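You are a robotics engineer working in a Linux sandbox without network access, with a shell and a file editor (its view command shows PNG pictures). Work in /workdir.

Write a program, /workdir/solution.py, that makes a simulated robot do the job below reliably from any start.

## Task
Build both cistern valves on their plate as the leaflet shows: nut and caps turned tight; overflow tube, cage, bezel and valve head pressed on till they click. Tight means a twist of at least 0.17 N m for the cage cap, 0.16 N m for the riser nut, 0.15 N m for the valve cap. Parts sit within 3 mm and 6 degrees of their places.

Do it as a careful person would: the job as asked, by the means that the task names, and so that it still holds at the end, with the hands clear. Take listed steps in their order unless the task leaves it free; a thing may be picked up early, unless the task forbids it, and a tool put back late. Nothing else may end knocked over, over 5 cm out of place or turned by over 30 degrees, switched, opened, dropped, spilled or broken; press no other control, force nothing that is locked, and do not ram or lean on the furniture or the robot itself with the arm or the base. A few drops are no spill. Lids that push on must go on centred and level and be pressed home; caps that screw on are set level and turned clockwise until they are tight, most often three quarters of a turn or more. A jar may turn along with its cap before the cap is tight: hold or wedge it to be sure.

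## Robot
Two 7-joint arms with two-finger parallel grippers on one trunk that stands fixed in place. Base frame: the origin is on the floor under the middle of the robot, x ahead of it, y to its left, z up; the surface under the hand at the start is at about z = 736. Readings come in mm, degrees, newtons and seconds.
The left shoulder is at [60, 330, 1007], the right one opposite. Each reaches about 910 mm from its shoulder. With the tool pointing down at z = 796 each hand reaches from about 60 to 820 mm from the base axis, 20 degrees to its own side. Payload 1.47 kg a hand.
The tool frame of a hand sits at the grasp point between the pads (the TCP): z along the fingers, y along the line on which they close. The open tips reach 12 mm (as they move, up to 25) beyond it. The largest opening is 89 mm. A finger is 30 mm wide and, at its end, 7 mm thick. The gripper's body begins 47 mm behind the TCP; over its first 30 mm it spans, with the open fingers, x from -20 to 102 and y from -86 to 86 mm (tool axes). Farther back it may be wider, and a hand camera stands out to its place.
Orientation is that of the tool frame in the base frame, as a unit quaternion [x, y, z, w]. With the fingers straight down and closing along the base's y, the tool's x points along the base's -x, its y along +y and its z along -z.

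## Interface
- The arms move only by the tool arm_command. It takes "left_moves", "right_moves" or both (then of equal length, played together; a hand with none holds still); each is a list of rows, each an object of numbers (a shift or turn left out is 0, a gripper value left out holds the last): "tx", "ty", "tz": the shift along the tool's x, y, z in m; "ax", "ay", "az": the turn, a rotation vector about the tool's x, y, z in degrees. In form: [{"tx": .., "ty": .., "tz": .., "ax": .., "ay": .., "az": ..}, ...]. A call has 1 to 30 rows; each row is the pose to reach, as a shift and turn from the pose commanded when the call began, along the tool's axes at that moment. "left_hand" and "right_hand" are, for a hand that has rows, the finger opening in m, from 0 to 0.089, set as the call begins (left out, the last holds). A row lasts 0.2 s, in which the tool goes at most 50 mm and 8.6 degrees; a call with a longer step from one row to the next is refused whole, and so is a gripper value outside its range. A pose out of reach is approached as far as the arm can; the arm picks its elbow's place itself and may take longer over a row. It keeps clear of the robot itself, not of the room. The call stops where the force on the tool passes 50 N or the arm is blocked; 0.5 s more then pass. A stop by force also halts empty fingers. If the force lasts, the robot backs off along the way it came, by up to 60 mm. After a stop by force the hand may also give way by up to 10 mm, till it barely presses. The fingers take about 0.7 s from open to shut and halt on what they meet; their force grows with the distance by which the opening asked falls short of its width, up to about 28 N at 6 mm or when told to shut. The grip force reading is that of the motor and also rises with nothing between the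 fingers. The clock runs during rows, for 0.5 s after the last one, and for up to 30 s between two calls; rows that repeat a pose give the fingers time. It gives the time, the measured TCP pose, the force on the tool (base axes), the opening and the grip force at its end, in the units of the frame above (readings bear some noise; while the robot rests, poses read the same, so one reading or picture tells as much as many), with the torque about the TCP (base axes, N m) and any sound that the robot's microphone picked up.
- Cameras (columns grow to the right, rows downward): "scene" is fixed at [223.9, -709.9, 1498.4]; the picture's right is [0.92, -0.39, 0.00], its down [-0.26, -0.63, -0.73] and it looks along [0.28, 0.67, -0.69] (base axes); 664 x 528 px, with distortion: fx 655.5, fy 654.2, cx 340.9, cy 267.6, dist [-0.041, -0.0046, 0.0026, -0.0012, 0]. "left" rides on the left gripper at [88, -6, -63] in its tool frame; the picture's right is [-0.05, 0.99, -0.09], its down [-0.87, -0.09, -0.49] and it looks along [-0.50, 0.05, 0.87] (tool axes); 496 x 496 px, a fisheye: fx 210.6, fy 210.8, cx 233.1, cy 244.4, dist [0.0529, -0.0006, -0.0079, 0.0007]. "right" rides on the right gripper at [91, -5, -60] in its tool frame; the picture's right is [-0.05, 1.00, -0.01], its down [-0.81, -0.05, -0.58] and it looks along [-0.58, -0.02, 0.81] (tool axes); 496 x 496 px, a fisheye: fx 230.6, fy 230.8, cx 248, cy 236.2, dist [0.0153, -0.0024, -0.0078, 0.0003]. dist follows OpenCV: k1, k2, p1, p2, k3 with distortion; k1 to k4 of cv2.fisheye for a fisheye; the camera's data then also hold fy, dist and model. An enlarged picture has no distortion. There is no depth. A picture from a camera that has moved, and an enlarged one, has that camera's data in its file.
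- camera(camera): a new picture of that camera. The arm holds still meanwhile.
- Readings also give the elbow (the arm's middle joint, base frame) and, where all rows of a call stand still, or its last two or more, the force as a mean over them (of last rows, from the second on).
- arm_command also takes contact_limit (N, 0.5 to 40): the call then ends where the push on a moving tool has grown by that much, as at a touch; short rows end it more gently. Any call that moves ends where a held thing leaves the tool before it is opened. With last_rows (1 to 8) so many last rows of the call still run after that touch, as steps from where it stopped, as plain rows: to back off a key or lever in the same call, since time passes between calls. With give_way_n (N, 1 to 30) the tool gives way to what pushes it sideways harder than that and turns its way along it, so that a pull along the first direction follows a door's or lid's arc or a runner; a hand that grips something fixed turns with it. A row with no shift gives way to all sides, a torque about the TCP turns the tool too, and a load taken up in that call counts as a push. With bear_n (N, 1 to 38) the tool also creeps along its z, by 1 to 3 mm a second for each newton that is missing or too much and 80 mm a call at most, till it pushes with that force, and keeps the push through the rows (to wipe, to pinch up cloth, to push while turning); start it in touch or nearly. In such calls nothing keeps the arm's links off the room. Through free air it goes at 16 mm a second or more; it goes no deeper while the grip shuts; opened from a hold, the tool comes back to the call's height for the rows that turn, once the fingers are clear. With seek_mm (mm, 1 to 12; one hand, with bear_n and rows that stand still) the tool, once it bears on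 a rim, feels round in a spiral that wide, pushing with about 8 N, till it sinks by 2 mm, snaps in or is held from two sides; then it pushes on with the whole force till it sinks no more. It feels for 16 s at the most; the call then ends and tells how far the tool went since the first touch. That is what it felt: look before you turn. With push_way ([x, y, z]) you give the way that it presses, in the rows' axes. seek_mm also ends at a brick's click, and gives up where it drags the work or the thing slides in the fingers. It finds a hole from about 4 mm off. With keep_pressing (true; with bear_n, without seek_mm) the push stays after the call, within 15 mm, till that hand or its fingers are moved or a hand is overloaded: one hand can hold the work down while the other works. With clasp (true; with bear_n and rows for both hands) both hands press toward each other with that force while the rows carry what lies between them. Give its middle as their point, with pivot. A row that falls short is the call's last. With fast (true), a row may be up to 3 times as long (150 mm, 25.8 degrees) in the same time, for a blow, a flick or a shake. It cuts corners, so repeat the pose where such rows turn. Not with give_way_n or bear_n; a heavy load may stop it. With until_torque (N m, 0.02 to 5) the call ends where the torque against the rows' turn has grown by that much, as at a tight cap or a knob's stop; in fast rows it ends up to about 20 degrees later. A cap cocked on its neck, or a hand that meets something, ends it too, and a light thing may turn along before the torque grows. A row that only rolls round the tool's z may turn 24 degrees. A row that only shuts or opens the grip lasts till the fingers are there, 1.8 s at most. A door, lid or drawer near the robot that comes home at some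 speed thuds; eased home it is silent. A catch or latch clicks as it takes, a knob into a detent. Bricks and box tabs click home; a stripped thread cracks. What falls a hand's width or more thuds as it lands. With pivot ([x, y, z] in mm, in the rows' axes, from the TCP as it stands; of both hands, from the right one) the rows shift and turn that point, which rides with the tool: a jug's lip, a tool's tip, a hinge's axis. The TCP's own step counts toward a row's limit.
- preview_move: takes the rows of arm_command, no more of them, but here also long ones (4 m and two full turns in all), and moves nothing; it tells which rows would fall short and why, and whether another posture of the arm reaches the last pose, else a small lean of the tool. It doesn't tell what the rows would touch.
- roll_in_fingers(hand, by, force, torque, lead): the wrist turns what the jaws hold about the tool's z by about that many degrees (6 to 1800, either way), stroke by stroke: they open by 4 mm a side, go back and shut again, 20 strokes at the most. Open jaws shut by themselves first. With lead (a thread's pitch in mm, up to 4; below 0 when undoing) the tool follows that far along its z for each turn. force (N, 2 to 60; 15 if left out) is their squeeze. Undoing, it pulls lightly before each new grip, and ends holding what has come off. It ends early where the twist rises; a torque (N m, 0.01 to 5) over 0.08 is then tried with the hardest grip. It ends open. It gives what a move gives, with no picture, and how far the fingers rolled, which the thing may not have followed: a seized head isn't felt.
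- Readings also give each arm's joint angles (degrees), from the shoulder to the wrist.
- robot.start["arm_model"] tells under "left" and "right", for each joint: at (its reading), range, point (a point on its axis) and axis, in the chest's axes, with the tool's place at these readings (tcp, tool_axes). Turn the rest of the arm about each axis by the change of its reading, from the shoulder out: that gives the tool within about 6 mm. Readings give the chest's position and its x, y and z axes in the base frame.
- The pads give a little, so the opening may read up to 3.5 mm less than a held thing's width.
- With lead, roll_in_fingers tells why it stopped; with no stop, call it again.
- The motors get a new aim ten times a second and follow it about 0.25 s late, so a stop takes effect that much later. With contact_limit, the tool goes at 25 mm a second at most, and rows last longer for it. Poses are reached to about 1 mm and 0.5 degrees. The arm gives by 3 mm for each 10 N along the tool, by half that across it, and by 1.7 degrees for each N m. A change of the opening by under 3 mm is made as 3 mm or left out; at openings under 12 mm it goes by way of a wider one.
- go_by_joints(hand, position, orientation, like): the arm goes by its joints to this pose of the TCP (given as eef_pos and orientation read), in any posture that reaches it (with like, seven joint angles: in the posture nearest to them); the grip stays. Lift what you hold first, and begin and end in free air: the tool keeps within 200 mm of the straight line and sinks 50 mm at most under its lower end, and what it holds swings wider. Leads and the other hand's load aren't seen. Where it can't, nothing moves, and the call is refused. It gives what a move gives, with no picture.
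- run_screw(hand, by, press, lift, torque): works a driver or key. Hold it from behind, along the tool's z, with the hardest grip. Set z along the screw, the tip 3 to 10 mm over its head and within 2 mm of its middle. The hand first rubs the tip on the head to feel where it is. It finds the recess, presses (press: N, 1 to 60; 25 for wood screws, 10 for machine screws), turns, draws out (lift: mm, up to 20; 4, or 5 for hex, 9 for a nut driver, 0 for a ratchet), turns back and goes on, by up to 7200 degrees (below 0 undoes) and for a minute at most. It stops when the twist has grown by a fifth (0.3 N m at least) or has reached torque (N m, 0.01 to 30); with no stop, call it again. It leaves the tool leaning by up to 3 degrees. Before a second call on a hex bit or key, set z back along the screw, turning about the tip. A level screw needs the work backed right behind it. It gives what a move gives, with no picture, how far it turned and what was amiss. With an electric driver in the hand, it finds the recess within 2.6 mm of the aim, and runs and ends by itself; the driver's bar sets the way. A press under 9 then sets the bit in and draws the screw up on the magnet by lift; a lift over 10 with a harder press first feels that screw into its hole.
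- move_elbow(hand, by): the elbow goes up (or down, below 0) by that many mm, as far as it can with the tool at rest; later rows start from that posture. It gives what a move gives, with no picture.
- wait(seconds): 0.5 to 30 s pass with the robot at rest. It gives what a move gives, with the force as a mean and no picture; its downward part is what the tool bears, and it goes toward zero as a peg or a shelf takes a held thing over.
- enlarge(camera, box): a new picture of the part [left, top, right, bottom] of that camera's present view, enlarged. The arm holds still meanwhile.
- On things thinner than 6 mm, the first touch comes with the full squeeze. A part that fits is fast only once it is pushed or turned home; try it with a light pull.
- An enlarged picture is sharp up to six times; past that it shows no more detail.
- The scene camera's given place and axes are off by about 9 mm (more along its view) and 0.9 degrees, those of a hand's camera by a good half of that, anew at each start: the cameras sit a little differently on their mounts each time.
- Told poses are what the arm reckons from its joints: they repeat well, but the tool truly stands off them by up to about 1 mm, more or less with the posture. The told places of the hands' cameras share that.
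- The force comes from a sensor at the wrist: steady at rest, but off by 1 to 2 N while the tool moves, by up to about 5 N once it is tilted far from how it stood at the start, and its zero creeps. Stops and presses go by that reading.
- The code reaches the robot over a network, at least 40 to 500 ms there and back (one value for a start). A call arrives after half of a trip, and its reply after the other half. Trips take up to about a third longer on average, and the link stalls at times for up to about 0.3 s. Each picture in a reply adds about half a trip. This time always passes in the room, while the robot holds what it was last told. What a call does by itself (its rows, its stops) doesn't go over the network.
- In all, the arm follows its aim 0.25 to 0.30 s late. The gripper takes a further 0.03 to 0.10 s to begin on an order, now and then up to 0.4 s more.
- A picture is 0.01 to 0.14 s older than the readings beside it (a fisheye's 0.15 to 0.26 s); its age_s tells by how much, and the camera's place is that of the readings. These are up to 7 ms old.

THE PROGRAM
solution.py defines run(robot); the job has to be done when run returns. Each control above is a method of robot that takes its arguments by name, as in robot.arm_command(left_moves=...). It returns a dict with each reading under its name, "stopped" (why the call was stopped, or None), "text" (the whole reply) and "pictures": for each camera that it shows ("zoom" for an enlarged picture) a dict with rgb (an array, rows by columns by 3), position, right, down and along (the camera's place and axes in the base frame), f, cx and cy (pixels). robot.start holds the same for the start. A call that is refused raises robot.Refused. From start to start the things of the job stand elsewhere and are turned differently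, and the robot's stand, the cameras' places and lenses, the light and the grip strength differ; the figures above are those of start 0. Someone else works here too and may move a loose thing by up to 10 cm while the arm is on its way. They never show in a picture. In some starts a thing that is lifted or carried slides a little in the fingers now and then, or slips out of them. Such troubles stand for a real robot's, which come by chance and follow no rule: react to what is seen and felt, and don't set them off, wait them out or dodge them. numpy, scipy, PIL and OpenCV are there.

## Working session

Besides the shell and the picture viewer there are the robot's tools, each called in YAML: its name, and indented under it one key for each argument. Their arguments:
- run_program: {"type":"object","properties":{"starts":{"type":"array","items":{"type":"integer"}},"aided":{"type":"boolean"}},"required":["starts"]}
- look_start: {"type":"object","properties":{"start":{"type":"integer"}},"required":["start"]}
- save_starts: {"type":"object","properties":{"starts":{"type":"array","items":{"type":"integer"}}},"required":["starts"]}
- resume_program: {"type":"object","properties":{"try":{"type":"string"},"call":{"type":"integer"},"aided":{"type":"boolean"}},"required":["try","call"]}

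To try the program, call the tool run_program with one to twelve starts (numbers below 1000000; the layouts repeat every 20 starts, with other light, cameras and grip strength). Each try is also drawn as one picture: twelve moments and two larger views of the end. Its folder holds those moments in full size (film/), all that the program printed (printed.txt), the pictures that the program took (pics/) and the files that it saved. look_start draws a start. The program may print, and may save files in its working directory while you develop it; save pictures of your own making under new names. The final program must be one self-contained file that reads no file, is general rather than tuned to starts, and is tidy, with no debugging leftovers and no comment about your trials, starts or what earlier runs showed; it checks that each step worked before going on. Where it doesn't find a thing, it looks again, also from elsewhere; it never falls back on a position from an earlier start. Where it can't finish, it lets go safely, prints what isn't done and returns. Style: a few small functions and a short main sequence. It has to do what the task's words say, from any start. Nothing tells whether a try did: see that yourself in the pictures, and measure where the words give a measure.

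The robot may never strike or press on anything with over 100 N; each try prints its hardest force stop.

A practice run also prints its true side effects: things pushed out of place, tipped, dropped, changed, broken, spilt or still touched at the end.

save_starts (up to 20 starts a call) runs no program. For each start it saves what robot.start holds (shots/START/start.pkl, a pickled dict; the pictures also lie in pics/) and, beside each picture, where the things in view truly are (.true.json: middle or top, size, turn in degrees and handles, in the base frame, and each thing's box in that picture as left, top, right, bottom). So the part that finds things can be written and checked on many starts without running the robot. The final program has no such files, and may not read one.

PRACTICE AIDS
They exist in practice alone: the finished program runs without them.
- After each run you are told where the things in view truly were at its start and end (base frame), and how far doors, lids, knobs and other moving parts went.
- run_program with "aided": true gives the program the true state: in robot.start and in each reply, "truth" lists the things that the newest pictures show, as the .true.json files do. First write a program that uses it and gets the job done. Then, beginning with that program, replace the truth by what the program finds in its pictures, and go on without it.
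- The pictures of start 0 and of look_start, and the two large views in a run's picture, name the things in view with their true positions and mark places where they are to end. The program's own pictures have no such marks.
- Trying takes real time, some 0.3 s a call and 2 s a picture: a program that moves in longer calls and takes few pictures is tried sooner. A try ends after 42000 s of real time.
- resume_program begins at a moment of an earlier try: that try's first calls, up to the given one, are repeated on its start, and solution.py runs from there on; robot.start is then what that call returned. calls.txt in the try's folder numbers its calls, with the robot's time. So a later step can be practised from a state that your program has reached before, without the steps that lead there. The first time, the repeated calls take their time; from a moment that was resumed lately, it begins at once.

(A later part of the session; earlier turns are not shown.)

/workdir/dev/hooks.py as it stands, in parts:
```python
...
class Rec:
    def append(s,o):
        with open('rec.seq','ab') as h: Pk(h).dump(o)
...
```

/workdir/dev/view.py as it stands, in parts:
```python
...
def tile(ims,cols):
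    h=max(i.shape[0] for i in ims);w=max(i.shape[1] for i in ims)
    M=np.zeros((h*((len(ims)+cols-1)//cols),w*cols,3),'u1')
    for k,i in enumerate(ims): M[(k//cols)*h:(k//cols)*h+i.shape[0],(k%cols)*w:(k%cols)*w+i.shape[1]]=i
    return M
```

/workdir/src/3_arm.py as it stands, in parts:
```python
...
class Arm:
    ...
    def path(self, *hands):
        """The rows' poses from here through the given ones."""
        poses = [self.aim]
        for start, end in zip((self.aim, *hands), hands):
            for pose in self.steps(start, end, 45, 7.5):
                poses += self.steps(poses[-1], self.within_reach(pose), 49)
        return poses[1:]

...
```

```bash
cd /workdir && cat src/5_*.py
```

```text
# ---------------------------------------------------------------- getting about

LOOKOUTS = [(420, 140), (680, 140), (680, 440), (400, 440)]


def clear_heights(arm, bench, hands):
    """How high each pose has to be for the hand and its load to clear everything, also what is moved meanwhile."""
    points = bench.obstacles()
    tree, loose = cKDTree(points), [(body.middle, body.skin[:, 2].max()) for body in bench.loose.values()]
    for hand in hands:
        floor = max([bench.level + 15] + [top for middle, top in loose if norm((middle - hand.at) * FLAT) < 230])
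        while True:
            load = arm.held.moved(hand.at, hand.axes).skin if arm.held else hand.at[None]
            if min(hand.lowest - floor, load[:, 2].min() - floor, arm.gap(hand, points), tree.query(load)[0].min() - 16) > 14:
                break
            hand = hand.moved(6 * UP)
        yield hand.at[2]


def travel(arm, bench, goal, stay_high=False):
    """Goes up, across and down to the goal; a part is carried slowly, and no higher than it has to be."""
    way = max(norm((goal.at - arm.hand.at) * FLAT), 3 * norm(arm.attitude(goal) - arm.attitude(arm.hand)))
    hands = arm.between(arm.hand, goal, np.linspace(0, 1, int(way / 20) + 2))
    hands[1:-1] = [hand.moved((min(arm.hand.at[2], goal.at[2]) - hand.at[2]) * UP) for hand in hands[1:-1]]
    heights, order = np.array(list(clear_heights(arm, bench, hands))), np.arange(len(hands))
    heights = (heights - 25 * bool(arm.held) * np.maximum(abs(order - order[:, None]) - 1, 0)).max(1)
    hands = [hand.moved((height - hand.at[2]) * UP) for hand, height in zip(hands, heights)]
    if arm.follow(arm.path(*hands) if arm.held else arm.path(hands[0], hands[-1]), None if arm.held else goal.width):
        raise Trouble(f"the {arm.name} arm, on its way, {arm.reply['stopped']}")
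    arm.untwist(bench.level + 380)
    arm.go(hands[-1] if stay_high else goal)


def make_way(arms, worker, bench):
    """Takes every arm but the working one out to its side."""
    for arm in arms:
        rest = Hand(np.array([420, 550 * arm.side, bench.level + 260]), pointing_down(30 * arm.side), OPEN)
        if arm is not worker and norm(arm.hand.at - rest.at) > 20:
            travel(arm, bench, rest)


def overview(arm, bench, x, y):
    axes = pointing_down(0, 22)
    travel(arm, bench, Hand(np.array([x, y, bench.level + 430]) - axes @ arm.eye, axes, OPEN))
    return arm.overview(bench.level)


# ---------------------------------------------------------------- getting ready

def find_seat(arm, bench):
    """The flush valve's seat, roughly."""
    for x, y in LOOKOUTS:
        view = overview(arm, bench, x, y * arm.side)
        places = grid(np.arange(-100, 301, 100) + x, np.arange(-250, 251, 100) + y * arm.side, [bench.level + PLATE_HEIGHT])
        score, seat = max((search(Body("seat", place, UP, scale), [view], around(50, 0, 2))
                           for place in places for scale in (0.96, 1.02, 1.08)), key=first)
        if score > 0.52:
            return seat
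    raise Trouble("the plate was not found")


def calibrate(arm, outlet):
    """Views the seat's dark outlet from several poses, to learn how the camera sits and the kit's size."""
    arm.mount[:] = 0
    rows, sides = [], []
    roll = -1 if arm.attitude(arm.hand)[2] < 0 else 1
    for angle, *offset in ((80, 0, 0, 380), (80, 90, 60, 230), (80, -20, -70, 230), (0, 40, 0, 230),
                           (-80, -20, 70, 230), (-80, 90, -60, 230), (-80, 120, 0, 380)):
        axes = pointing_down(bearing(outlet.foot - arm.shoulder) + roll * angle)
        arm.go(Hand(outlet.foot + axes @ (np.array(offset) * [1, 1, -1] - arm.eye), axes, OPEN))
        view = arm.look(outlet, 25)
        ray = frame(outlet.foot - view.eye, view.axes[:, 0])
        seen = search(outlet, [view], around(20, 0, 1.5))[1]
        match, seen = fit(search(seen, [view], around(3, 11) * [1, 1, 5] @ ray.T)[1], [view], (20, 20, 20))
        if match > 0.74:
            way, weigh = seen.foot - view.eye, (ray * [1, 1, 0.3]).T
            rows.append(weigh @ np.c_[view.axes, np.radians(np.cross(view.axes.T, way)).T, way, -np.eye(3, 2)])
            sides.append(weigh @ (outlet.foot - seen.foot))
    if len(rows) < 5:
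        raise Trouble(f"the {arm.name} camera does not show the seat clearly")
    found = np.linalg.lstsq(np.vstack(rows), np.concatenate(sides), rcond=None)[0]
    print('  resid',abs(np.vstack(rows)@found-np.concatenate(sides)).max())
    arm.mount[:] = found[:6]
    return replace(outlet, foot=outlet.foot + np.r_[found[7:], 0], scale=outlet.scale * (1 + found[6]))


def find_inlet(arm, outlet):
    guess = Body("inlet", outlet.foot + 124.6 * outlet.scale * heading(-90), UP, outlet.scale)
    view = arm.look(guess, 70)
    match, inlet = fit(search(guess, [view], around(70, 0, 2))[1], [view], (3, 3, 0))
    if match < 0.3:
        raise Trouble("the inlet was not found")
    arm.white = view.tint(np.linspace(inlet.foot, outlet.foot, 30)[10:16])
    return inlet


def feel_table(arm, bench):
    """Touches the table at a free spot, to tie the arm's heights to those that its camera sees."""
    room = cKDTree(bench.obstacles()[:, :2]).query(bench.spots[:, :2])[0]
    spot = bench.spots[np.argmax(np.minimum(room, 75) - 0.1 * norm(bench.spots[:, :2] - [480, 300 * arm.side]))]
    hand = Hand(spot + fingertip(0) * UP, pointing_down(bearing(spot - arm.shoulder)), 0)
    travel(arm, bench, hand.moved(70 * UP))
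    arm.rezero(-arm.touch(hand, 26))


def get_ready(arms, bench):
    """Finds the plate, calibrates both cameras on it and looks the whole table over."""
    make_way(arms, arms[0], bench)
    outlet = replace(find_seat(arms[0], bench), name="outlet")
    views = []
    for arm in arms:
        make_way(arms, arm, bench)
        seen = calibrate(arm, outlet)
        outlet = replace(outlet, scale=(outlet.scale + seen.scale) / 2) if views else seen
        arm.rezero(outlet.foot - seen.foot)
        bench.fitted = {"outlet": outlet, "seat": replace(outlet, name="seat"), "inlet": find_inlet(arm, outlet)}
        bench.level, bench.scale = outlet.foot[2] - PLATE_HEIGHT * outlet.scale, outlet.scale
        views += [overview(arm, bench, x, y * arm.side) for x, y in LOOKOUTS]
    bench.take_stock(views, [step.name for step in LEAFLET])
    for arm in arms:
        make_way(arms, arm, bench)
        feel_table(arm, bench)


def look_for(arms, bench, name, near):
    """Looks the table over for a part that isn't where it was, beginning near its last place."""
    if not bench.loose.pop(name, None):
        bench.fallen.add(name)
    places = [(arm, x, y * arm.side) for arm in arms for x, y in LOOKOUTS]
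    views = []
    for arm, x, y in sorted(places, key=lambda place: norm(near[:2] - place[1:] - [60, 0])):
        make_way(arms, arm, bench)
        views.append(overview(arm, bench, x, y))
        if len(views) % 2 == 0:
            others = set(bench.loose)
            bench.take_stock(views, [name], 0.33 if len(views) < len(places) else 0.12)
            if knocked_aside := others - set(bench.loose):
                bench.fallen |= knocked_aside
                bench.take_stock(views, knocked_aside, 0.33)
        if name in bench.loose:
            return
    raise Trouble(f"the {name} is nowhere to be seen")
```

```bash
cd /workdir && cat src/1_*.py; ls dev; cat build.sh; cat dev/m_a.py
```

```text
"""Builds the fill valve and the flush valve on their plate, in the leaflet's order.

Every part is a body of revolution. It is found, and later measured in the hand, by fitting its
outline to the edges in the hand cameras' pictures. Units: mm, degrees, newtons, base frame.
"""
import itertools
from contextlib import suppress
from dataclasses import dataclass, replace

import cv2
import numpy as np
from scipy import ndimage
from scipy.interpolate import make_interp_spline
from scipy.spatial import ConvexHull, cKDTree
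from scipy.spatial.transform import Rotation

UP = np.array([0, 0, 1.0])
FLAT = np.array([1, 1, 0.0])


class Trouble(Exception):
    """A step did not go as it should."""


# ---------------------------------------------------------------- geometry

def norm(v):
    return np.linalg.norm(v, axis=-1)


def unit(v):
    return v / np.maximum(norm(v), 1e-9)[..., None]


def turn(vector):
    return Rotation.from_rotvec(vector, degrees=True).as_matrix()


def turn_vector(matrix):
    return Rotation.from_matrix(matrix).as_rotvec(degrees=True)


def swing(a, b):
    """The shortest turn from direction a to direction b, as a vector."""
    axis = np.cross(a, b)
    return unit(axis) * np.degrees(np.arctan2(norm(axis), a @ b))


def heading(angle):
    return np.array([np.cos(np.radians(angle)), np.sin(np.radians(angle)), 0])


def bearing(v):
    return np.degrees(np.arctan2(v[1], v[0]))


def wrap(angle, period=360):
    return (angle + period / 2) % period - period / 2


def frame(z, x):
    y = unit(np.cross(z, x))
    return np.array([np.cross(y, unit(z)), y, unit(z)]).T


def grid(xs, ys, zs):
    return np.stack(np.meshgrid(xs, ys, zs, indexing="ij"), -1).reshape(-1, 3)


# ---------------------------------------------------------------- the parts

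class Shape:
    """A body of revolution, from closed sections of (radius, height[, chamfer]) corners.

    Apart from its outline, it may have places that it rests on when lying, and ones to keep clear of.
    """

    def __init__(self, *sections, rests_on=(), keep_clear=()):
        loops = []
        for section in sections:
            points = np.array([corner[:2] for corner in section], float)
            loop = []
            for a, b, c, corner in zip(np.roll(points, 1, 0), points, np.roll(points, -1, 0), section):
                loop += [b + corner[2] * unit(end - b) for end in (a, c)] if corner[2:] else [b]
            loops.append(np.array(loop))
        self.corner = np.vstack(loops)
        self.side = np.vstack([np.roll(loop, -1, 0) - loop for loop in loops])
        self.normal = unit(self.side)[:, ::-1] * [1, -1]
        self.last_normal = unit(np.vstack([loop - np.roll(loop, 1, 0) for loop in loops]))[:, ::-1] * [1, -1]
        self.radius, self.height = self.corner.max(0)
        self.hull = ConvexHull([*self.corner, *rests_on])
        self.skin = np.array([r * heading(angle) + z * UP
                              for r, z in (*self.along_sides(np.ceil(norm(self.side) / 6))[1], *keep_clear)
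                              for angle in np.linspace(0, 360, int(r) + 2)[1:]])
        self.symmetric = cKDTree(self.corner).query(abs(self.corner - [0, self.height]))[0].max() < 1.8

    def along_sides(self, counts):
        counts = counts.astype(int)
        side = np.repeat(np.arange(len(counts)), counts)
        share = np.concatenate([(np.arange(n) + 0.5) / max(n, 1) for n in counts])
        return side, self.corner[side] + share[:, None] * self.side[side]

    def radius_between(self, low, high):
        ends = np.sort([self.corner[:, 1], self.corner[:, 1] + self.side[:, 1]], 0)
        return self.corner[(ends[1] > low) & (ends[0] < high), 0].max()

    def hides(self, points, eye):
        """Which lines of sight from the points to the eye pass through the shape."""
        ray, start = unit(eye - points)[:, None], points[:, None]
        (r0, z0), (dr, dz) = self.corner.T, self.side.T
        dz = np.where(abs(dz) < 0.01, 0.01, dz)
        r, dr = r0 + dr / dz * (start[..., 2] - z0), dr / dz * ray[..., 2]
        a = (ray * ray) @ FLAT - dr * dr + 1e-12
        b = (ray * start) @ FLAT - r * dr
        square = b * b - a * ((start * start) @ FLAT - r * r)
        way = (np.sqrt(abs(square)) * np.array([1, -1])[:, None, None] - b) / a
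        share = (start[..., 2] + way * ray[..., 2] - z0) / dz
        return ((square > 0) & (way > 0.3) & (share > 0) & (share < 1)).any((0, 2))

    def outline(self, distance, height, count):
        """Points and tangents of the edges seen from (distance, 0, height), and which are contours."""
        angle = np.arange(count) * 2 * np.pi / count
        cos, sin = np.cos(angle), np.sin(angle)
        r, z = self.corner.T[..., None]
        one, other = [n[:, :1] * (distance * cos - r) + n[:, 1:] * (height - z) > 0
                      for n in (self.normal, self.last_normal)]
        i, j = np.nonzero((one | other) & (r > 0))
        edges = [np.c_[r[i, 0] * cos[j], r[i, 0] * sin[j], z[i, 0], -sin[j], cos[j], 0 * j, (one ^ other)[i, j]]]
        i, at = self.along_sides(np.where(self.normal[:, 0] > 0.3, norm(self.side) * count / 120, 0))
        (r, z), (dr, dz) = at.T, unit(self.side[i]).T
        cos = (r + dr / dz * (height - z)) / max(distance, 1e-6)
        for sin in np.sqrt(abs(1 - cos * cos)) * [[1], [-1]]:
            edges.append(np.c_[r * cos, r * sin, z, dr * cos, dr * sin, dz, r > 0][abs(cos) < 1])
        edges = np.vstack(edges)
        edges = edges[~self.hides(edges[:, :3], np.array([distance, 0, height]))]
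        return edges[:, :3], edges[:, 3:6], edges[:, 6] > 0


def ring(inner, outer, height, chamfer=0.8):
    return Shape([(inner, 0, chamfer), (outer, 0, chamfer), (outer, height), (inner, height)])


SHAPES = {
    "seat": Shape([(30, 6), (30, 0), (35.7, 0), (35.7, 8), (32.55, 8), (32.55, 16.15, 1.3), (28.5, 16.15, 1.8),
                   (28.5, 6.15), (19.18, 6.15)]),
    "outlet": Shape([(0, 6), (19.18, 6.15), (0, 6.15)]),
    "inlet": Shape([(0, 0), (15.2, 0), (15.2, 18.1), (8.7, 18.1), (8.7, 56.6), (6.5, 56.6), (6.5, 18), (0, 18)]),
    "cone washer": Shape([(9.25, 0, 0.6), (14.4, 0), (14.4, 5.5), (13.15, 7.55), (9.25, 7.55)]),
    "outlet seal": Shape([(11.1, 0), (27.75, 0, 1.2), (27.75, 3.7), (14.25, 3.7), (14.25, 17.1), (11.1, 17.1, 0.85)]),
    "grit filter": Shape([(0, 0), (5.55, 0, 0.9), (5.55, 11.4), (8.05, 11.4, 0.5), (8.05, 20.8), (6.5, 20.8),
                          (0, 20.8)]),
    "overflow tube": Shape([(7, 0), (10.55, 0, 0.7), (10.55, 11.8), (13.5, 11.8), (13.5, 23), (18.3, 23, 0.4),
                            (18.3, 26.5), (13.5, 26.5), (13.5, 103.9, 1), (11.5, 103.9), (11.5, 14), (7, 14)]),
    "riser pipe": Shape([(9.15, 0, 0.85), (14.8, 0), (14.8, 3.15), (12.3, 3.15), (12.3, 90, 0.75), (9.15, 90)]),
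    "half flush float": ring(14, 21.15, 25),
    "riser nut": Shape([(15.75, 0, 0.8), (19.55, 0), (19.55, 22.7, 0.9), (12.8, 22.7), (12.8, 19.6), (15.75, 19.6)]),
    "float spacer": ring(14, 17.3, 17.1),
    "float stop": ring(13.05, 16.5, 13.3),
    "full flush float": ring(14, 21.15, 17.1),
    "fill float": ring(13, 25.95, 40, 1.45),
    "valve cage": Shape([(32.6, 0, 0.6), (35.6, 0), (35.6, 10.5), (32.6, 10.5)],
                        [(22.45, 37.1), (25, 37.1), (25, 98.5), (20.85, 107.5), (20.85, 117.3), (18.3, 117.3),
                         (18.3, 102.5), (22.45, 98)], rests_on=[(45.5, 5)], keep_clear=[(53, 0), (53, 10)]),
    "valve head": Shape([(12.7, 0, 0.85), (15.85, 0), (15.85, 12.6), (18.2, 14.6), (18.2, 28.7, 0.6),
                         (15.2, 28.7, 0.5), (15.2, 18.6), (0, 18.6), (0, 13.2), (12.7, 13.2)]),
    "cage cap": Shape([(21.5, 0, 0.9), (24.95, 0), (24.95, 14.5), (13.5, 14.5), (13.5, 23.95, 0.8), (7.95, 23.95),
                       (7.95, 11.1), (21.5, 11.1)]),
    "diaphragm": Shape([(0, 0), (14.45, 0, 1.2), (14.45, 4), (6.15, 4), (6.15, 15.2), (0, 15.2)]),
    "button bezel": Shape([(14.7, 0), (17.35, 0), (17.35, 9.3), (23.2, 11.5), (23.2, 27.2), (23.75, 27.2),
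                           (23.75, 28.7), (20.5, 28.7), (20.5, 13.2), (0, 13.2), (0, 9.5), (14.7, 9.5)]),
    "valve cap": Shape([(18.75, 0, 0.8), (21.95, 0), (21.95, 17.1, 1.2), (0, 17.1), (0, 14.5), (18.75, 14.5)]),
    "ring button": ring(11.15, 19.2, 22.8),
    "centre button": Shape([(0, 0), (10.55, 0, 0.8), (10.55, 26.3, 1.3), (0, 26.3)]),
}
TINTS = {  # log red/green and log blue/green against the plate; the other parts are white, grey or black
    "outlet seal": (0.9, -0.15), "grit filter": (-0.27, -0.33), "half flush float": (-0.17, 0.33),
    "float spacer": (0.3, -1.15), "float stop": (0.6, -0.6), "full flush float": (-0.34, -0.5),
    "fill float": (-0.43, -0.07), "diaphragm": (0.9, -0.2), "valve cap": (-0.44, 0.48), "ring button": (0.17, -0.16),
}
RUBBER = {"cone washer": (3.3, 4.9), "outlet seal": (3, 12)}  # by how much the fingers may squeeze them
PITCH = 2  # of the threads


@dataclass(frozen=True)
class Step:
    """One part's turn in the leaflet."""
    name: str
    post: str  # what it is centred on
    level: float  # its lower face above the plate, once home
    hold: float  # how far below its top the fingertips reach
    rest: float = 0  # how far above home it stops by itself
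    push: float = 4  # N that it may take to go home
    clicks: bool = False
    torque: float = 0  # N m, if it screws on
    neck: float = 0  # how far up inside it the bore narrows to its post


LEAFLET = [
    Step("cone washer", "inlet", 19, 6.5, 0, 10),
    Step("outlet seal", "outlet", 7, 12.5, 10, 22),
    Step("grit filter", "inlet", 45.6, 7.5, 7, 36),
    Step("overflow tube", "outlet seal", 12.6, 30, 5, 42, clicks=True),
    Step("riser pipe", "inlet", 26.6, 30),
    Step("half flush float", "overflow tube", 41, 9),
    Step("riser nut", "riser pipe", 10.6, 7, 13, torque=0.16, neck=19.6),
    Step("float spacer", "overflow tube", 66.2, 13),
    Step("float stop", "riser pipe", 33.7, 6),
    Step("full flush float", "overflow tube", 83.3, 13),
    Step("fill float", "riser pipe", 47.4, 25),
    Step("valve cage", "seat", 8.6, 45, 2, 42, clicks=True),
    Step("valve head", "riser pipe", 102.4, 16, 10.5, 42, clicks=True),
    Step("cage cap", "valve cage", 115.4, 15, 4, torque=0.17),
    Step("diaphragm", "valve head", 121.6, 5.5),
    Step("button bezel", "cage cap", 130.5, 16, 2.5, 42, clicks=True),
    Step("valve cap", "valve head", 123.4, 6.5, 4, torque=0.15),
    Step("ring button", "button bezel", 143.8, 6),
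    Step("centre button", "ring button", 143.8, 6),
]


@dataclass(frozen=True)
class Body:
    """A part at a place: the middle of its lower face, the way to its top, and the kit's size."""
    name: str
    foot: np.ndarray
    axis: np.ndarray
    scale: float
    squash: tuple = (0, 0, 0)  # which way, and by what share, the fingers flatten it

    @property
    def shape(self):
        return SHAPES[self.name]

    @property
    def height(self):
        return self.shape.height * self.scale

    @property
    def radius(self):
        return self.shape.radius * self.scale

    @property
    def middle(self):
        return self.foot + self.axis * self.height / 2

    @property
    def top(self):
        return self.foot + self.axis * self.height

    @property
    def lowest(self):
        return self.foot[2] + self.scale * (self.shape.hull.points @ [-norm(self.axis[:2]), self.axis[2]]).min()

    @property
    def upright(self):
        return self.axis[2] > 0.9

    @property
    def rights_itself(self):
        """Whether it would fall back on its lower face if let go on the table."""
        return self.axis[2] > np.cos(np.radians(48 * self.radius / self.height))

    @property
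    def standing(self):
        return abs(self.axis[2]) > 0.9

    @property
    def reversed(self):
        return self.spun(180 * (heading(0) if self.standing else UP))

    @property
    def axes(self):
        return frame(self.axis, np.array([0.7, 0.3, 0.65]))

    @property
    def skin(self):
        return self.foot + self.scale * self.shape.skin @ self.axes.T

    def moved(self, shift, rotation=np.eye(3)):
        return replace(self, foot=rotation @ self.foot + shift, axis=rotation @ self.axis, squash=rotation @ self.squash)

    def spun(self, vector):
        return self.moved(-self.middle).moved(self.middle, turn(vector))

    def lowered_to(self, level):
        return self.moved((level - self.lowest) * UP)

    def hides(self, points, eye):
        own = self.axes / self.scale
        return self.shape.hides((points - self.foot) @ own, (eye - self.foot) @ own)

    def outline(self, eye, count):
        axes = frame(self.axis, eye - self.foot + 1e-6)
        distance, _, height = (eye - self.foot) @ axes / self.scale
        points, tangents, contour = self.shape.outline(distance, height, count)
        axes = axes - np.outer(self.squash, unit(np.array(self.squash)) @ axes)
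        return self.foot + self.scale * points @ axes.T, tangents @ axes.T, contour


@dataclass(frozen=True)
class Stencil:
    """Hides all that the body doesn't."""
    body: Body

    def hides(self, points, eye):
        return ~self.body.hides(points, eye)


def lying(name, scale, angles):
    """The part at rest on its side, with its middle over the origin and its top toward each of the angles."""
    shape = SHAPES[name]
    hull, weight = shape.hull, [0, shape.skin[:, 2].mean()]
    for (across, along, offset), ends in zip(hull.equations, hull.points[hull.simplices]):
        if across > 0.5 and np.prod((ends - weight) @ [-along, across]) < 0:
            for axis in (across * heading(angle) - along * UP for angle in angles):
                yield Body(name, -scale * (offset * UP + axis * FLAT * shape.height / 2), axis, scale)
base0.py
cal0.py
cal1.pkl
core0.py
det0.py
det1.py
ends.py
final_083.py
fitprof.py
gr.py
hooks.py
insp.py
leaf.py
log.sh
m_a.py
m_b.py
m_ready.py
m_rub.py
m_x.py
m_y.py
nut.py
off0.py
oldcal.pkl
oldcal.py
prof.py
prof0.py
rec.py
reg.py
relook.py
s.sh
spots.py
st.sh
stale.py
stat.py
state.py
stitch0.py
sub.py
sum.py
surv.py
tr.py
tw.py
two.py
view.py
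w.sh
wash.py
#!/bin/bash
# build.sh [dev main file]
cd /workdir
if [ -n "$1" ]; then cat src/[0-9]_*.py dev/hooks.py "$@" > solution.py
else cat src/[0-9]_*.py | grep -v "^ *print('\|^ *print()$" > solution.py; fi
python -c "import runpy; runpy.run_path('/workdir/solution.py')" && wc -l solution.py
STATE=None; N=19
def run(robot):
    arms=None
    try:
        robot,arms,bench=begin(robot,STATE)
        for step in LEAFLET[:N]:
            if step.name in bench.fitted: continue
            save(robot,arms,bench,step.name)
            install(arms,bench,step)
        save(robot,arms,bench,'end')
    except Exception:
        traceback.print_exc(file=sys.stdout)
    try:
        free_hands(arms,bench); make_way(arms,None,bench)
    except Exception:
        traceback.print_exc(file=sys.stdout)
    print(' '*4000)
```

```bash
cd /workdir && cat src/4_*.py; cat dev/hooks.py
```

```text
# ---------------------------------------------------------------- what lies where

CELL = 1.5
PLATE = grid(np.linspace(-117.3, 126.7, 50), np.linspace(-57.2, 57.2, 24), [0])  # from between its two posts
PLATE_HEIGHT = 11.2


def bare_table(views, ground):
    """Which of the ground points show as smooth table in some view."""
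    bare = np.zeros(ground.shape[:2], bool)
    for view in views:
        edges = norm(view.sample(view.edge_map(ground[0, 0]), ground)) + 0 * view.sample(view.image, ground)[..., 0]
        labels = ndimage.label(ndimage.binary_erosion(edges < 0.15 + 3 * np.nanmedian(edges)))[0]
        bare |= ndimage.binary_dilation(labels == np.bincount(labels.ravel())[1:].argmax() + 1, iterations=2)
    return bare


def grown(mask, by):
    if by < 0:
        return ~grown(~mask, -by)
    return ndimage.distance_transform_edt(~mask) * CELL <= by


def rests(name, scale, fallen):
    """The ways in which a part can rest on the origin."""
    upright = Body(name, np.zeros(3), UP, scale)
    sides = list(lying(name, scale, range(0, 360, 4 if upright.height > 60 else 8)))
    return [upright] + [upright.reversed] * (fallen and not upright.shape.symmetric) + sides * bool(fallen or upright.shape.height > 95)


def sightings(poses, views, cells, covered):
    """The likeliest places of a part among the cells: [(match, body, the views that show it best)]."""
    found = []
    for pose in poses:
        places = cells
        for end in () if pose.standing else (pose.foot, pose.top):
            places = places[covered(places + 0.8 * end)]
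        patches = (places // [70, 70, 5]) @ [100, 1, 10000]
        for patch in np.unique(patches):
            shifts = places[patches == patch]
            body = pose.moved(shifts.mean(0))
            near = sorted(views, key=lambda view: norm(view.eye - body.foot))[:4]
            near = [view for view in near if view.shows(body.middle[None])[0]]
            found += [(*search(body, near[:2], shifts - shifts.mean(0)), near)] if near else []
    best = []
    for _, body, near in sorted(found, key=first, reverse=True):
        if len(best) < 10 or len(best) < 24 and sum(norm(body.middle - other.middle) < 25 for other, _ in best) < 2:
            best.append((body, near[:3]))
    return [(*max((fit(pose, near, *leeway(body)) for pose in slopes(body)), key=first), near) for body, near in best]


def slopes(body):
    """The body, and if it lies, also at the other slopes that a rib or the plate's edge under it would give."""
    return [body.spun(angle * unit(np.cross(UP, body.axis))) for angle in ([0] if body.standing else [0, -4, 4, -8, 8])]


def leeway(body):
    """How far the place and the tilt of a part on the table may be off its first guess."""
    return ((3, 3, 0.7), 0) if body.standing else ((3, 3, 3), 5)


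class Bench:
    """What is known of the table and of the things on it."""

    def __init__(self):
        self.level, self.scale = 740.0, 1.0
        self.fitted, self.loose = {}, {}
        self.clicks = 0  # how many the fitted parts have given
        self.hands = []  # that hold a valve meanwhile
        self.fallen = set()  # the parts that were dropped or knocked, and may now lie any way
        self.misses = []  # sightings that a closer look did not bear out
        self.failed = []  # grips that did not work
        self.clutter = self.spots = np.zeros((0, 3))

    @property
    def plate(self):
        seat, inlet = self.fitted["seat"].foot, self.fitted["inlet"].foot
        return (seat + inlet) / 2 + self.scale * PLATE @ frame(UP, seat - inlet).T

    def obstacles(self, *but):
        bodies = [body for name, body in {**self.fitted, **self.loose}.items() if name not in but]
        return np.vstack([self.clutter] + [thing.skin for thing in bodies + self.hands])

    def beside(self, body):
        """The obstacles other than the body and the valve that it is on."""
        return self.obstacles(body.name, *[other.name for other in self.stack(body)])

    def home(self, step):
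        """The part of this step where it belongs."""
        post = self.fitted[step.post]
        level = min(body.foot[2] for body in (post, *self.stack(post))) + step.level * self.scale
        return Body(step.name, post.top * FLAT + level * UP, UP, self.scale)

    def stack(self, body):
        """The other fitted things on the same axis."""
        return [other for other in self.fitted.values()
                if other.name != body.name and norm((other.foot - body.foot) * FLAT) < 30]

    def recentre(self, post):
        """Notes where a fitted thing was just seen, and the rest of its valve with it."""
        level = self.fitted[post.name].foot[2]
        for body in self.stack(post):
            self.fitted[body.name] = replace(body, foot=post.foot + (body.foot[2] - level) * UP, axis=UP)
        self.fitted[post.name] = post

    def note(self, body, score, views):
        """Lists a sighted part, unless one that is listed at its place is still to be seen there."""
        rivals = [other for other in self.loose.values() if overlap(body, other)]
        if all(fit(other, views, *leeway(other))[0] < min(0.3, score - 0.15) for other in rivals):
            for other in rivals:
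                del self.loose[other.name]
            self.loose[body.name] = body

    def take_stock(self, views, names, least=0.12):
        """Finds the named parts in the overviews, and at first what else there is to keep clear of."""
        xs, ys = np.arange(100, 1040, CELL), np.arange(-750, 750, CELL)
        ground = grid(xs, ys, [self.level]).reshape(len(xs), len(ys), 3)
        bare = ~grown(grown(~bare_table(views, ground), -2), 2)
        plate = cKDTree(self.plate[:, :2]).query(ground[..., :2], distance_upper_bound=4)[0] < 4
        large = grown(grown(~bare & ~plate, -60), 64)
        covered = grown(grown(~bare & ~plate & ~large, 18), -16)
        cells, wide = ground[grown(covered, -4)], grown(covered | plate, 3)
        if self.fallen & set(names):
            posts = np.array([self.fitted[post].foot for post in ("seat", "inlet")])
            deck = ground[plate] * FLAT + posts[0] * UP
            cells = np.vstack([cells, deck[(norm(deck[:, None] - posts) > [42, 22]).all(1)]])

        def is_covered(points):
            return wide[tuple(np.clip(((points - ground[0, 0])[:, :2] / CELL).astype(int), 0, [len(xs) - 1, len(ys) - 1]).T)]

        guesses, taken = [], np.zeros(len(cells), bool)
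        for body in self.loose.values():
            taken |= norm((cells - body.middle) * FLAT) < norm((body.skin - body.middle) * FLAT).max()
        for name, places in itertools.product(names, (cells[~taken], cells[taken])):
            poses = rests(name, self.scale, name in self.fallen)
            for match, body, near in sightings(poses, views, places, is_covered):
                doubt = sum(miss.name == name and overlap(miss, body) for miss in self.misses)
                if name in self.fallen and not body.upright:
                    doubt += 0.5 + (body.lowest > self.level + 6)  # the plate's corners look like a lying part
                guesses.append((match - 0.03 * near[0].off_colour(body) ** 2 - 0.1 * doubt, body, near))
        for score, body, near in sorted(guesses, key=first, reverse=True):
            if score > least and body.name not in self.loose:
                self.note(body, score, near)
        if len(self.spots):
            return
        known = [self.plate]
        for body in self.loose.values():
            eye = min((view.eye for view in views), key=lambda eye: norm(eye - body.middle))
            known += [body.skin, eye + (body.skin - eye) * (self.level - eye[2]) / (body.skin - eye)[:, 2:]]
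        known = cKDTree(np.vstack(known)[:, :2])
        odd = ground[::3, ::3][(~bare & ~large)[::3, ::3]]
        odd = odd[known.query(odd[:, :2])[0] > 14] + 13 * UP
        depth = np.cumsum(ndimage.maximum_filter1d(large, 30, 1) & (xs[:, None] > self.plate[:, 0].max()), 0) * CELL
        leaflet = (ground + 2.4 * depth[..., None] * UP)[::3, ::8][((depth > 0) & (depth < 120))[::3, ::8]]
        self.clutter = np.vstack([self.plate, odd, leaflet[abs(leaflet[:, 1] - self.plate[:, 1].mean()) < 450]])
        self.spots = ground[::16, ::16][grown(~large & ~plate, -45)[::16, ::16]]


def overlap(a, b):
    """Whether two parts would have to be in each other."""
    cores = [np.linspace(body.foot, body.top, 9)[2:-2] * FLAT for body in (a, b)]
    return norm(cores[0][:, None] - cores[1]).min() < 0.6 * (a.radius + b.radius)

# ======================= dev hooks
import pickle, time, traceback, io, sys
np.set_printoptions(precision=2,suppress=True,linewidth=200)
class Spy:
    def __init__(s,robot,n=0): s.r=robot; s.start=robot.start; s.Refused=robot.Refused; s.n=n; s.clock=0; s.loud=s.quiet=False
    def __getattr__(s,name):
        f=getattr(s.r,name)
        def call(**kw):
            r=f(**kw); s.n+=1; s.clock=r.get('clock',s.clock); s.last=r
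            if name=='go_by_joints': print('  #%d untwist'%s.n,kw['hand'],r[kw['hand']+'_joint angles'],r['stopped'])
            if 'out of reach' in r.get('text',''): print('  #%d'%s.n,[l[:5]+l[57:] for l in r['text'].split('\n') if 'out of reach' in l],r['left_joint angles' if 'left_moves' in kw else 'right_joint angles'])
            if name in('arm_command','roll_in_fingers','wait') and (r['stopped'] or r.get('heard') or not s.quiet and not any(f.name in('screw','release') for f in traceback.extract_stack())):
                a=kw.get('hand') or ('left' if 'left_moves' in kw else 'right' if 'right_moves' in kw else s.a); s.a=a
                o={k:(round(v,4) if isinstance(v,float) else v) for k,v in kw.items() if not k.endswith('_moves') and k not in('pivot','push_way')}
                extra={k:v for k,v in r.items() if not k.startswith(('left','right','chest','stopped')) and k not in('text','pictures','clock','truth','stops so far')}
                if extra or s.loud or (o and 'contact_limit' not in o and len(kw.get(a+'_moves',[]))<2) or r['stopped'] or 'sound' in r['text']:
                    extra={k:v for k,v in r.items() if not k.startswith(('left','right','chest')) and k not in('text','pictures','clock','truth','stops so far') and not k.startswith('stopped')}
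                    print(f'  #{s.n} {s.clock:.0f}s',name[:4],a[0],o,len(kw.get(a+'_moves',[])),r[a+'_eef_pos'],'F',r[a+'_force'],'M',r[a+'_moment'],'w',r[a+'_grip_width'],r[a+'_grip_force'],(r['stopped'] or '')[:75],extra or '')
            return r
        return call
class Rec:
    def append(s,o):
        with open('rec.seq','ab') as h: Pk(h).dump(o)
REC=Rec(); CLS={c.__name__:c for c in (Body,Hand,View,Bench,Step,Stencil)}
class Pk(pickle.Pickler):
    def persistent_id(s,o): return o.__name__ if isinstance(o,type) and o.__name__ in CLS else None
class Unpk(pickle.Unpickler):
    def persistent_load(s,n): return CLS[n]
def dump(o,f):
    with open(f,'wb') as h: Pk(h).dump(o)
def undump(f): return Unpk(open(f,'rb')).load()
def bs(b): return f'{b.name} {b.foot} ax{np.degrees(b.axis[:2]) if b.upright else b.axis} s{b.scale:.3f}'
def wrapf(owner,name,after):
    g=owner if isinstance(owner,dict) else None
    f=g[name] if g else getattr(owner,name)
    def w(*a,**k):
        r=f(*a,**k); after(r,*a,**k); return r
    if g: g[name]=w
    else: setattr(owner,name,w)
def _enl(v,arm,*a):
    v.n=arm.robot.n; REC.append(('view',v.n,replace(v,image=cv2.imencode('.png',arm.robot.last['pictures']['zoom']['rgb'])[1]),arm.name,arm.robot.last.get('truth')))
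def _ov(v,arm,level): v.n=-arm.robot.n; REC.append(('mosaic',v.n,level))
def _fit(r,body,views,*a,**k):
    if all(v.n>0 for v in views):
        REC.append(('fit',[v.n for v in views],body,r,a,k))
        if sys._getframe(2).f_code.co_name not in('locate','measure'): print('  fit',[v.n for v in views],f'{r[0]:.2f}',bs(r[1]))
def _stock(r,bench,views,*a,**k):
    REC.append(('stock',[v.n for v in views],dict(bench.__dict__,loose=dict(bench.loose),fitted=dict(bench.fitted))))
    print('stock',len(bench.loose),'level %.1f scale %.3f'%(bench.level,bench.scale),'; '.join(f'{b.name} {b.middle.round()}' for b in bench.loose.values()))
def hook():
    G=globals()
    wrapf(Arm,'enlarge',_enl); wrapf(Arm,'overview',_ov); wrapf(G,'fit',_fit); wrapf(Bench,'take_stock',_stock)
    _p=Arm.press
    def press(arm,*a):
        z=[]; f=arm.follow
        def fo(*a,**k):
            r=f(*a,**k); z.append('%.1f:%.0f(%.0f,%.0f)%s'%(arm.hand.at[2]%100,arm.force[2],*((arm.strain-S)@O)[:2],arm.reply.get('heard',''))); REC.append(('press',arm.robot.n,arm.name,p,a,(arm.aim.at-arm.hand.at)@O,(arm.hand.at-p)@O,(arm.force-F)@O,(arm.strain-S)@O)); return r
        arm.follow=fo; p=arm.hand.at; S=arm.strain; F=arm.force; O=frame(UP,p-arm.shoulder)
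        try: return _p(arm,*a)
        finally: del arm.follow; print('  press #%d'%arm.robot.n,np.array(a),' '.join(z),'drift',(arm.hand.at-p)[:2])
    Arm.press=press
    _l=lower
    def low(arm,hand,*a):
        z=[]; f=arm.follow; F=arm.force
        def fo(*a,**k):
            r=f(*a,**k); e=arm.hand.at-hand.at; z.append('%.1f<%.1f>%.0f(%.0f)'%(e[2],norm(e[:2]),(arm.force-F)[2],norm((arm.force-F)[:2]))); return r
        arm.follow=fo
        try: return _l(arm,hand,*a)
        finally: del arm.follow; print('  lower #%d'%arm.robot.n,np.array(a),' '.join(z).replace('-0(','0(').replace('0(0)',''),'end',((arm.hand.at-hand.at)@hand.axes)[:2])
    G['lower']=low
    wrapf(G,'locate',lambda r,b,vs,*a:(REC.append(('locate',[v.n for v in vs],b,r,a)),print('  fit loc',[v.n for v in vs],'%.2f'%r[0],bs(r[1]),r[1].foot-b.foot)))
    wrapf(G,'calibrate',lambda r,arm,*a:print('cal',arm.name,arm.mount,bs(r)))
    wrapf(G,'inspect',lambda r,arm,bench,step,*a:tru(arm.robot,bench,step.name))
    wrapf(G,'choose_spot',lambda r,arm,*a:print(' spot',r.at,arm.attitude(r)))
    wrapf(Arm,'seek',lambda r,arm:print('  seek',r,arm.hand.at))
    wrapf(G,'feel_table',lambda r,arm,b:print('datum',arm.name,arm.datum,arm.hand.at))
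    wrapf(G,'choose_grip',lambda r,arms,*a:print(' grip',r[0].name,r[1].at,r[0].attitude(r[1]),'w %.1f'%r[1].width,r[2]))
    wrapf(G,'sees_load',lambda r,arm,*a:print('  held',arm.held.foot,np.degrees(arm.held.axis[:2]),[((arm.load.middle-x['centre']).round(1).tolist(),x.get('tilt')) for x in arm.robot.last.get('truth') or [] if x['name']==arm.held.name],'q',arm.reply[arm.name+'_joint angles']))
def save(robot,arms,bench,tag):
    dump((robot.n,[{k:v for k,v in a.__dict__.items() if k not in('robot','reply')} for a in arms],bench),f'state{robot.n}.pkl')
    print(f'== {tag} at call {robot.n}, {robot.clock:.0f}s',flush=True)
def begin(robot,state=None):
    hook(); robot=Spy(robot)
    if state is None:
        arms,bench=[Arm(robot,'left'),Arm(robot,'right')],Bench(); get_ready(arms,bench)
    else:
        robot.n,ds,bench=undump(state); arms=[]; bench.hands=[]; bench.__dict__={**Bench().__dict__,**bench.__dict__}
        r=robot.start if 'left_eef_pos' in robot.start and 'right_eef_pos' in robot.start else None
        if r is None: robot.a='left'; r=robot.wait(seconds=.5)
        for d in ds:
            a=Arm.__new__(Arm); a.__dict__.update(d); a.robot=robot; a.read(r); arms.append(a)
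    return robot,arms,bench

def tru(robot,bench,name):
    for x in robot.last.get('truth') or []:
        if x['name']==name: print(' TRUE',name,x['centre'],'yaw',x.get('yaw'),'tilt',x.get('tilt'),'levels',(np.array(x['foot_top_z'])-bench.level)/bench.scale-10)
```

```bash
cd /workdir && ls runs/086_start126/pics | grep png | tr '\n' ' '; echo; ls runs/086_start124/pics | grep png | tr '\n' ' '; cat dev/view.py | head -30
```

```text
000_left.png 000_right.png 000_scene.png 009_zoom.png 010_zoom.png 011_zoom.png 012_zoom.png 013_zoom.png 014_zoom.png 017_zoom.png 019_zoom.png 021_zoom.png 024_zoom.png 026_zoom.png 029_zoom.png 031_zoom.png 032_zoom.png 041_zoom.png 042_zoom.png 043_zoom.png 044_zoom.png 045_zoom.png 046_zoom.png 050_zoom.png 051_zoom.png 052_zoom.png 053_zoom.png 055_zoom.png 056_zoom.png 059_zoom.png 060_zoom.png 061_zoom.png 063_zoom.png 064_zoom.png 065_zoom.png 068_zoom.png 070_zoom.png 071_zoom.png 072_zoom.png 073_zoom.png 074_zoom.png 081_zoom.png 083_zoom.png 086_zoom.png 088_zoom.png 091_zoom.png 093_zoom.png 095_zoom.png 096_zoom.png 100_zoom.png 101_zoom.png 102_zoom.png 103_zoom.png 104_zoom.png 105_zoom.png 109_zoom.png 110_zoom.png 111_zoom.png 112_zoom.png 113_zoom.png 114_zoom.png 118_zoom.png 119_zoom.png 120_zoom.png 121_zoom.png 122_zoom.png 123_zoom.png 127_zoom.png 128_zoom.png 129_zoom.png 130_zoom.png 131_zoom.png 132_zoom.png 155_zoom.png 158_zoom.png 168_zoom.png 171_zoom.png 175_zoom.png 176_zoom.png 230_zoom.png 236_zoom.png 239_zoom.png 240_zoom.png 241_zoom.png 242_zoom.png 243_zoom.png 244_zoom.png 250_zoom.png 251_zoom.png 252_zoom.png 253_zoom.png 254_zoom.png 255_zoom.png 261_zoom.png 262_zoom.png 263_zoom.png 264_zoom.png 265_zoom.png 266_zoom.png 272_zoom.png 273_zoom.png 274_zoom.png 275_zoom.png 276_zoom.png 277_zoom.png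 283_zoom.png 286_zoom.png 289_zoom.png 290_zoom.png 291_zoom.png 292_zoom.png 293_zoom.png 294_zoom.png 298_zoom.png 299_zoom.png 300_zoom.png 301_zoom.png 302_zoom.png 303_zoom.png 306_zoom.png 307_zoom.png 308_zoom.png 309_zoom.png 310_zoom.png 311_zoom.png 315_zoom.png 316_zoom.png 317_zoom.png 318_zoom.png 319_zoom.png 320_zoom.png 324_zoom.png 327_zoom.png 330_zoom.png 333_zoom.png 334_zoom.png 335_zoom.png 336_zoom.png 337_zoom.png 338_zoom.png 344_zoom.png 345_zoom.png 346_zoom.png 347_zoom.png 348_zoom.png 349_zoom.png 355_zoom.png 356_zoom.png 357_zoom.png 358_zoom.png 359_zoom.png 360_zoom.png 365_zoom.png 366_zoom.png 367_zoom.png 368_zoom.png 369_zoom.png 370_zoom.png 376_zoom.png 379_zoom.png 380_zoom.png 381_zoom.png 382_zoom.png 383_zoom.png 384_zoom.png 387_zoom.png 388_zoom.png 389_zoom.png 390_zoom.png 391_zoom.png 392_zoom.png 396_zoom.png 397_zoom.png 398_zoom.png 399_zoom.png 400_zoom.png 401_zoom.png 404_zoom.png 405_zoom.png 406_zoom.png 407_zoom.png 408_zoom.png 409_zoom.png 415_zoom.png 416_zoom.png 417_zoom.png 418_zoom.png 419_zoom.png 420_zoom.png 423_zoom.png 424_zoom.png 425_zoom.png 426_zoom.png 427_zoom.png 428_zoom.png 432_zoom.png 435_zoom.png 440_zoom.png 445_zoom.png 446_zoom.png 447_zoom.png 448_zoom.png 449_zoom.png 450_zoom.png 456_zoom.png 457_zoom.png 458_zoom.png 459_zoom.png 460_zoom.png 461_zoom.png 466_zoom.png 467_zoom.png 468_zoom.png 469_zoom.png 470_zoom.png 471_zoom.png 477_zoom.png 478_zoom.png 479_zoom.png 480_zoom.png 481_zoom.png 482_zoom.png 485_zoom.png 489_zoom.png 492_zoom.png 495_zoom.png 496_zoom.png 497_zoom.png 498_zoom.png 499_zoom.png 500_zoom.png 503_zoom.png 504_zoom.png 505_zoom.png 506_zoom.png 507_zoom.png 508_zoom.png 511_zoom.png 512_zoom.png 513_zoom.png 514_zoom.png 515_zoom.png 516_zoom.png 520_zoom.png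 521_zoom.png 522_zoom.png 523_zoom.png 524_zoom.png 525_zoom.png 530_zoom.png 531_zoom.png 532_zoom.png 533_zoom.png 534_zoom.png 535_zoom.png 538_zoom.png 539_zoom.png 540_zoom.png 541_zoom.png 542_zoom.png 543_zoom.png 547_zoom.png 548_zoom.png 549_zoom.png 550_zoom.png 551_zoom.png 552_zoom.png 555_zoom.png 556_zoom.png 557_zoom.png 558_zoom.png 559_zoom.png 560_zoom.png 563_zoom.png 566_zoom.png 
000_left.png 000_right.png 000_scene.png 009_zoom.png 010_zoom.png 011_zoom.png 012_zoom.png 013_zoom.png 014_zoom.png 017_zoom.png 019_zoom.png 021_zoom.png 024_zoom.png 026_zoom.png 029_zoom.png 031_zoom.png 032_zoom.png 036_zoom.png 037_zoom.png 038_zoom.png 039_zoom.png 040_zoom.png 041_zoom.png 045_zoom.png 046_zoom.png 047_zoom.png 048_zoom.png 049_zoom.png 050_zoom.png 054_zoom.png 055_zoom.png 056_zoom.png 057_zoom.png 058_zoom.png 059_zoom.png 063_zoom.png 064_zoom.png 065_zoom.png 066_zoom.png 067_zoom.png 068_zoom.png 075_zoom.png 077_zoom.png 080_zoom.png 082_zoom.png 085_zoom.png 087_zoom.png 089_zoom.png 090_zoom.png 094_zoom.png 095_zoom.png 096_zoom.png 097_zoom.png 098_zoom.png 099_zoom.png 103_zoom.png 104_zoom.png 105_zoom.png 106_zoom.png 107_zoom.png 108_zoom.png 112_zoom.png 113_zoom.png 114_zoom.png 115_zoom.png 116_zoom.png 117_zoom.png 121_zoom.png 122_zoom.png 123_zoom.png 124_zoom.png 125_zoom.png 126_zoom.png 150_zoom.png 153_zoom.png 166_zoom.png 170_zoom.png 174_zoom.png 175_zoom.png 176_zoom.png 180_zoom.png 183_zoom.png 184_zoom.png 185_zoom.png 186_zoom.png 187_zoom.png 188_zoom.png 194_zoom.png 195_zoom.png 196_zoom.png 197_zoom.png 198_zoom.png 199_zoom.png 203_zoom.png 204_zoom.png 205_zoom.png 206_zoom.png 207_zoom.png 208_zoom.png 211_zoom.png 212_zoom.png 213_zoom.png 214_zoom.png 215_zoom.png 216_zoom.png 220_zoom.png 223_zoom.png 229_zoom.png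 234_zoom.png 235_zoom.png 236_zoom.png 237_zoom.png 238_zoom.png 239_zoom.png 243_zoom.png 244_zoom.png 245_zoom.png 246_zoom.png 247_zoom.png 248_zoom.png 254_zoom.png 260_zoom.png 261_zoom.png 262_zoom.png 263_zoom.png 264_zoom.png 265_zoom.png 268_zoom.png 269_zoom.png 270_zoom.png 271_zoom.png 272_zoom.png 273_zoom.png 277_zoom.png 280_zoom.png 285_zoom.png 291_zoom.png 292_zoom.png 293_zoom.png 294_zoom.png 295_zoom.png 296_zoom.png 299_zoom.png 300_zoom.png 301_zoom.png 302_zoom.png 303_zoom.png 304_zoom.png 308_zoom.png 311_zoom.png 314_zoom.png 317_zoom.png 323_zoom.png 328_zoom.png 329_zoom.png 330_zoom.png 331_zoom.png 332_zoom.png 333_zoom.png 339_zoom.png 340_zoom.png 341_zoom.png 342_zoom.png 343_zoom.png 344_zoom.png 350_zoom.png 353_zoom.png import numpy as np, cv2, pickle
def axes(c): return np.array([c['right'],c['down'],c['along']]).T
def rect(c,O,U,V,ur,vr,k=4,grid=10,lab=True):
    us=np.arange(ur[0],ur[1],1/k); vs=np.arange(vr[0],vr[1],1/k)
    uu,vv=np.meshgrid(us,vs)
    X=(O+uu[...,None]*U+vv[...,None]*V-c['position'])@axes(c)
    im=cv2.remap(c['rgb'],(X[...,0]/X[...,2]*c['f']+c['cx']-.5).astype('f'),(X[...,1]/X[...,2]*c['f']+c['cy']-.5).astype('f'),cv2.INTER_CUBIC)
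    im=(255*(im/255.)**.7).astype('u1')[...,::-1].copy()
    ov=im.copy()
    if grid:
      for u in range(int(np.ceil(ur[0]/grid))*grid,int(ur[1]),grid):
        x=int(round((u-ur[0])*k)); cv2.line(ov,(x,0),(x,9999),(0,255,255) if u else (0,0,255)); cv2.putText(im,str(u),(x+1,10),0,.35,(0,0,0));cv2.putText(ov,str(u),(x+1,10),0,.35,(0,0,0))
      for v in range(int(np.ceil(vr[0]/grid))*grid,int(vr[1]),grid):
        y=int(round((v-vr[0])*k)); cv2.line(ov,(0,y),(9999,y),(0,255,255) if v else (0,0,255)); cv2.putText(im,str(v),(0,y-1),0,.35,(0,0,0));cv2.putText(ov,str(v),(0,y-1),0,.35,(0,0,0))
    return cv2.addWeighted(im,.7,ov,.3,0)
def tile(ims,cols):
    h=max(i.shape[0] for i in ims);w=max(i.shape[1] for i in ims)
    M=np.zeros((h*((len(ims)+cols-1)//cols),w*cols,3),'u1')
    for k,i in enumerate(ims): M[(k//cols)*h:(k//cols)*h+i.shape[0],(k%cols)*w:(k%cols)*w+i.shape[1]]=i
    return M
```

```bash
cd /workdir && cat > dev/mont.py <<'E'
import sys,cv2,numpy as np
sys.path.insert(0,'/workdir/dev')
from view import tile
run=sys.argv[1]; ims=[]
for n in sys.argv[2:]:
    im=cv2.imread(f'/workdir/runs/{run}/pics/{int(n):03d}_zoom.png'); im=cv2.resize(im,(320,320),interpolation=cv2.INTER_AREA)
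    im=(255*(im/255.)**.7).astype('u1'); cv2.putText(im,n,(3,14),0,.5,(0,255,255)); ims.append(im)
cv2.imwrite('/tmp/m.png',tile(ims,4))
E
python dev/mont.py 086_start126 158 168 171 175 176 230 236 286 327 376 435 566; cp /tmp/m.png /tmp/m1.png; python dev/mont.py 086_start124 153 166 170 174 175 176 180 220 223 229 254 280; cat runs/086_start126/calls.txt | sed -n 120,200p | cut -c1-100 | paste - - - 
```

```text
120 165.3 s arm_command	121 166.2 s arm_command	122 169.0 s arm_command
123 170.3 s arm_command	124 172.2 s arm_command	125 174.1 s arm_command
126 176.6 s arm_command	127 181.0 s arm_command	128 181.9 s arm_command
129 182.8 s arm_command	130 187.7 s arm_command	131 189.8 s arm_command
132 190.0 s enlarge	133 191.6 s arm_command	134 192.9 s arm_command
135 193.1 s enlarge	136 194.7 s arm_command	137 196.5 s arm_command
138 199.2 s arm_command	139 200.1 s arm_command	140 201.0 s arm_command
141 202.3 s arm_command	142 203.6 s arm_command	143 204.9 s arm_command
144 205.0 s enlarge	145 207.8 s arm_command	146 209.1 s arm_command
147 209.2 s enlarge	148 211.2 s arm_command	149 212.5 s arm_command
150 212.7 s enlarge	151 213.0 s enlarge	152 214.4 s arm_command
153 215.3 s arm_command	154 216.2 s arm_command	155 217.2 s arm_command
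156 218.1 s arm_command	157 219.0 s arm_command	158 219.8 s arm_command
159 220.9 s arm_command	160 221.8 s arm_command	161 223.1 s arm_command
162 224.6 s arm_command	163 225.5 s arm_command	164 226.3 s arm_command
165 227.2 s arm_command	166 228.1 s arm_command	167 229.1 s arm_command
168 229.9 s arm_command	169 231.3 s arm_command	170 232.3 s arm_command
171 233.6 s arm_command	172 237.1 s arm_command	173 238.4 s arm_command
174 239.7 s arm_command	175 240.6 s arm_command	176 241.5 s arm_command
177 242.4 s arm_command	178 243.2 s arm_command	179 244.2 s arm_command
180 245.1 s arm_command	181 245.9 s arm_command	182 247.2 s arm_command
183 248.1 s arm_command	184 249.0 s arm_command	185 249.9 s arm_command
186 250.8 s arm_command	187 252.2 s arm_command	188 253.1 s arm_command
189 254.8 s arm_command	190 255.7 s arm_command	191 256.6 s arm_command
192 257.5 s arm_command	193 258.4 s arm_command	194 259.3 s arm_command
195 260.1 s arm_command	196 261.1 s arm_command	197 262.7 s arm_command
198 264.2 s arm_command	199 265.3 s arm_command	200 266.8 s arm_command
```

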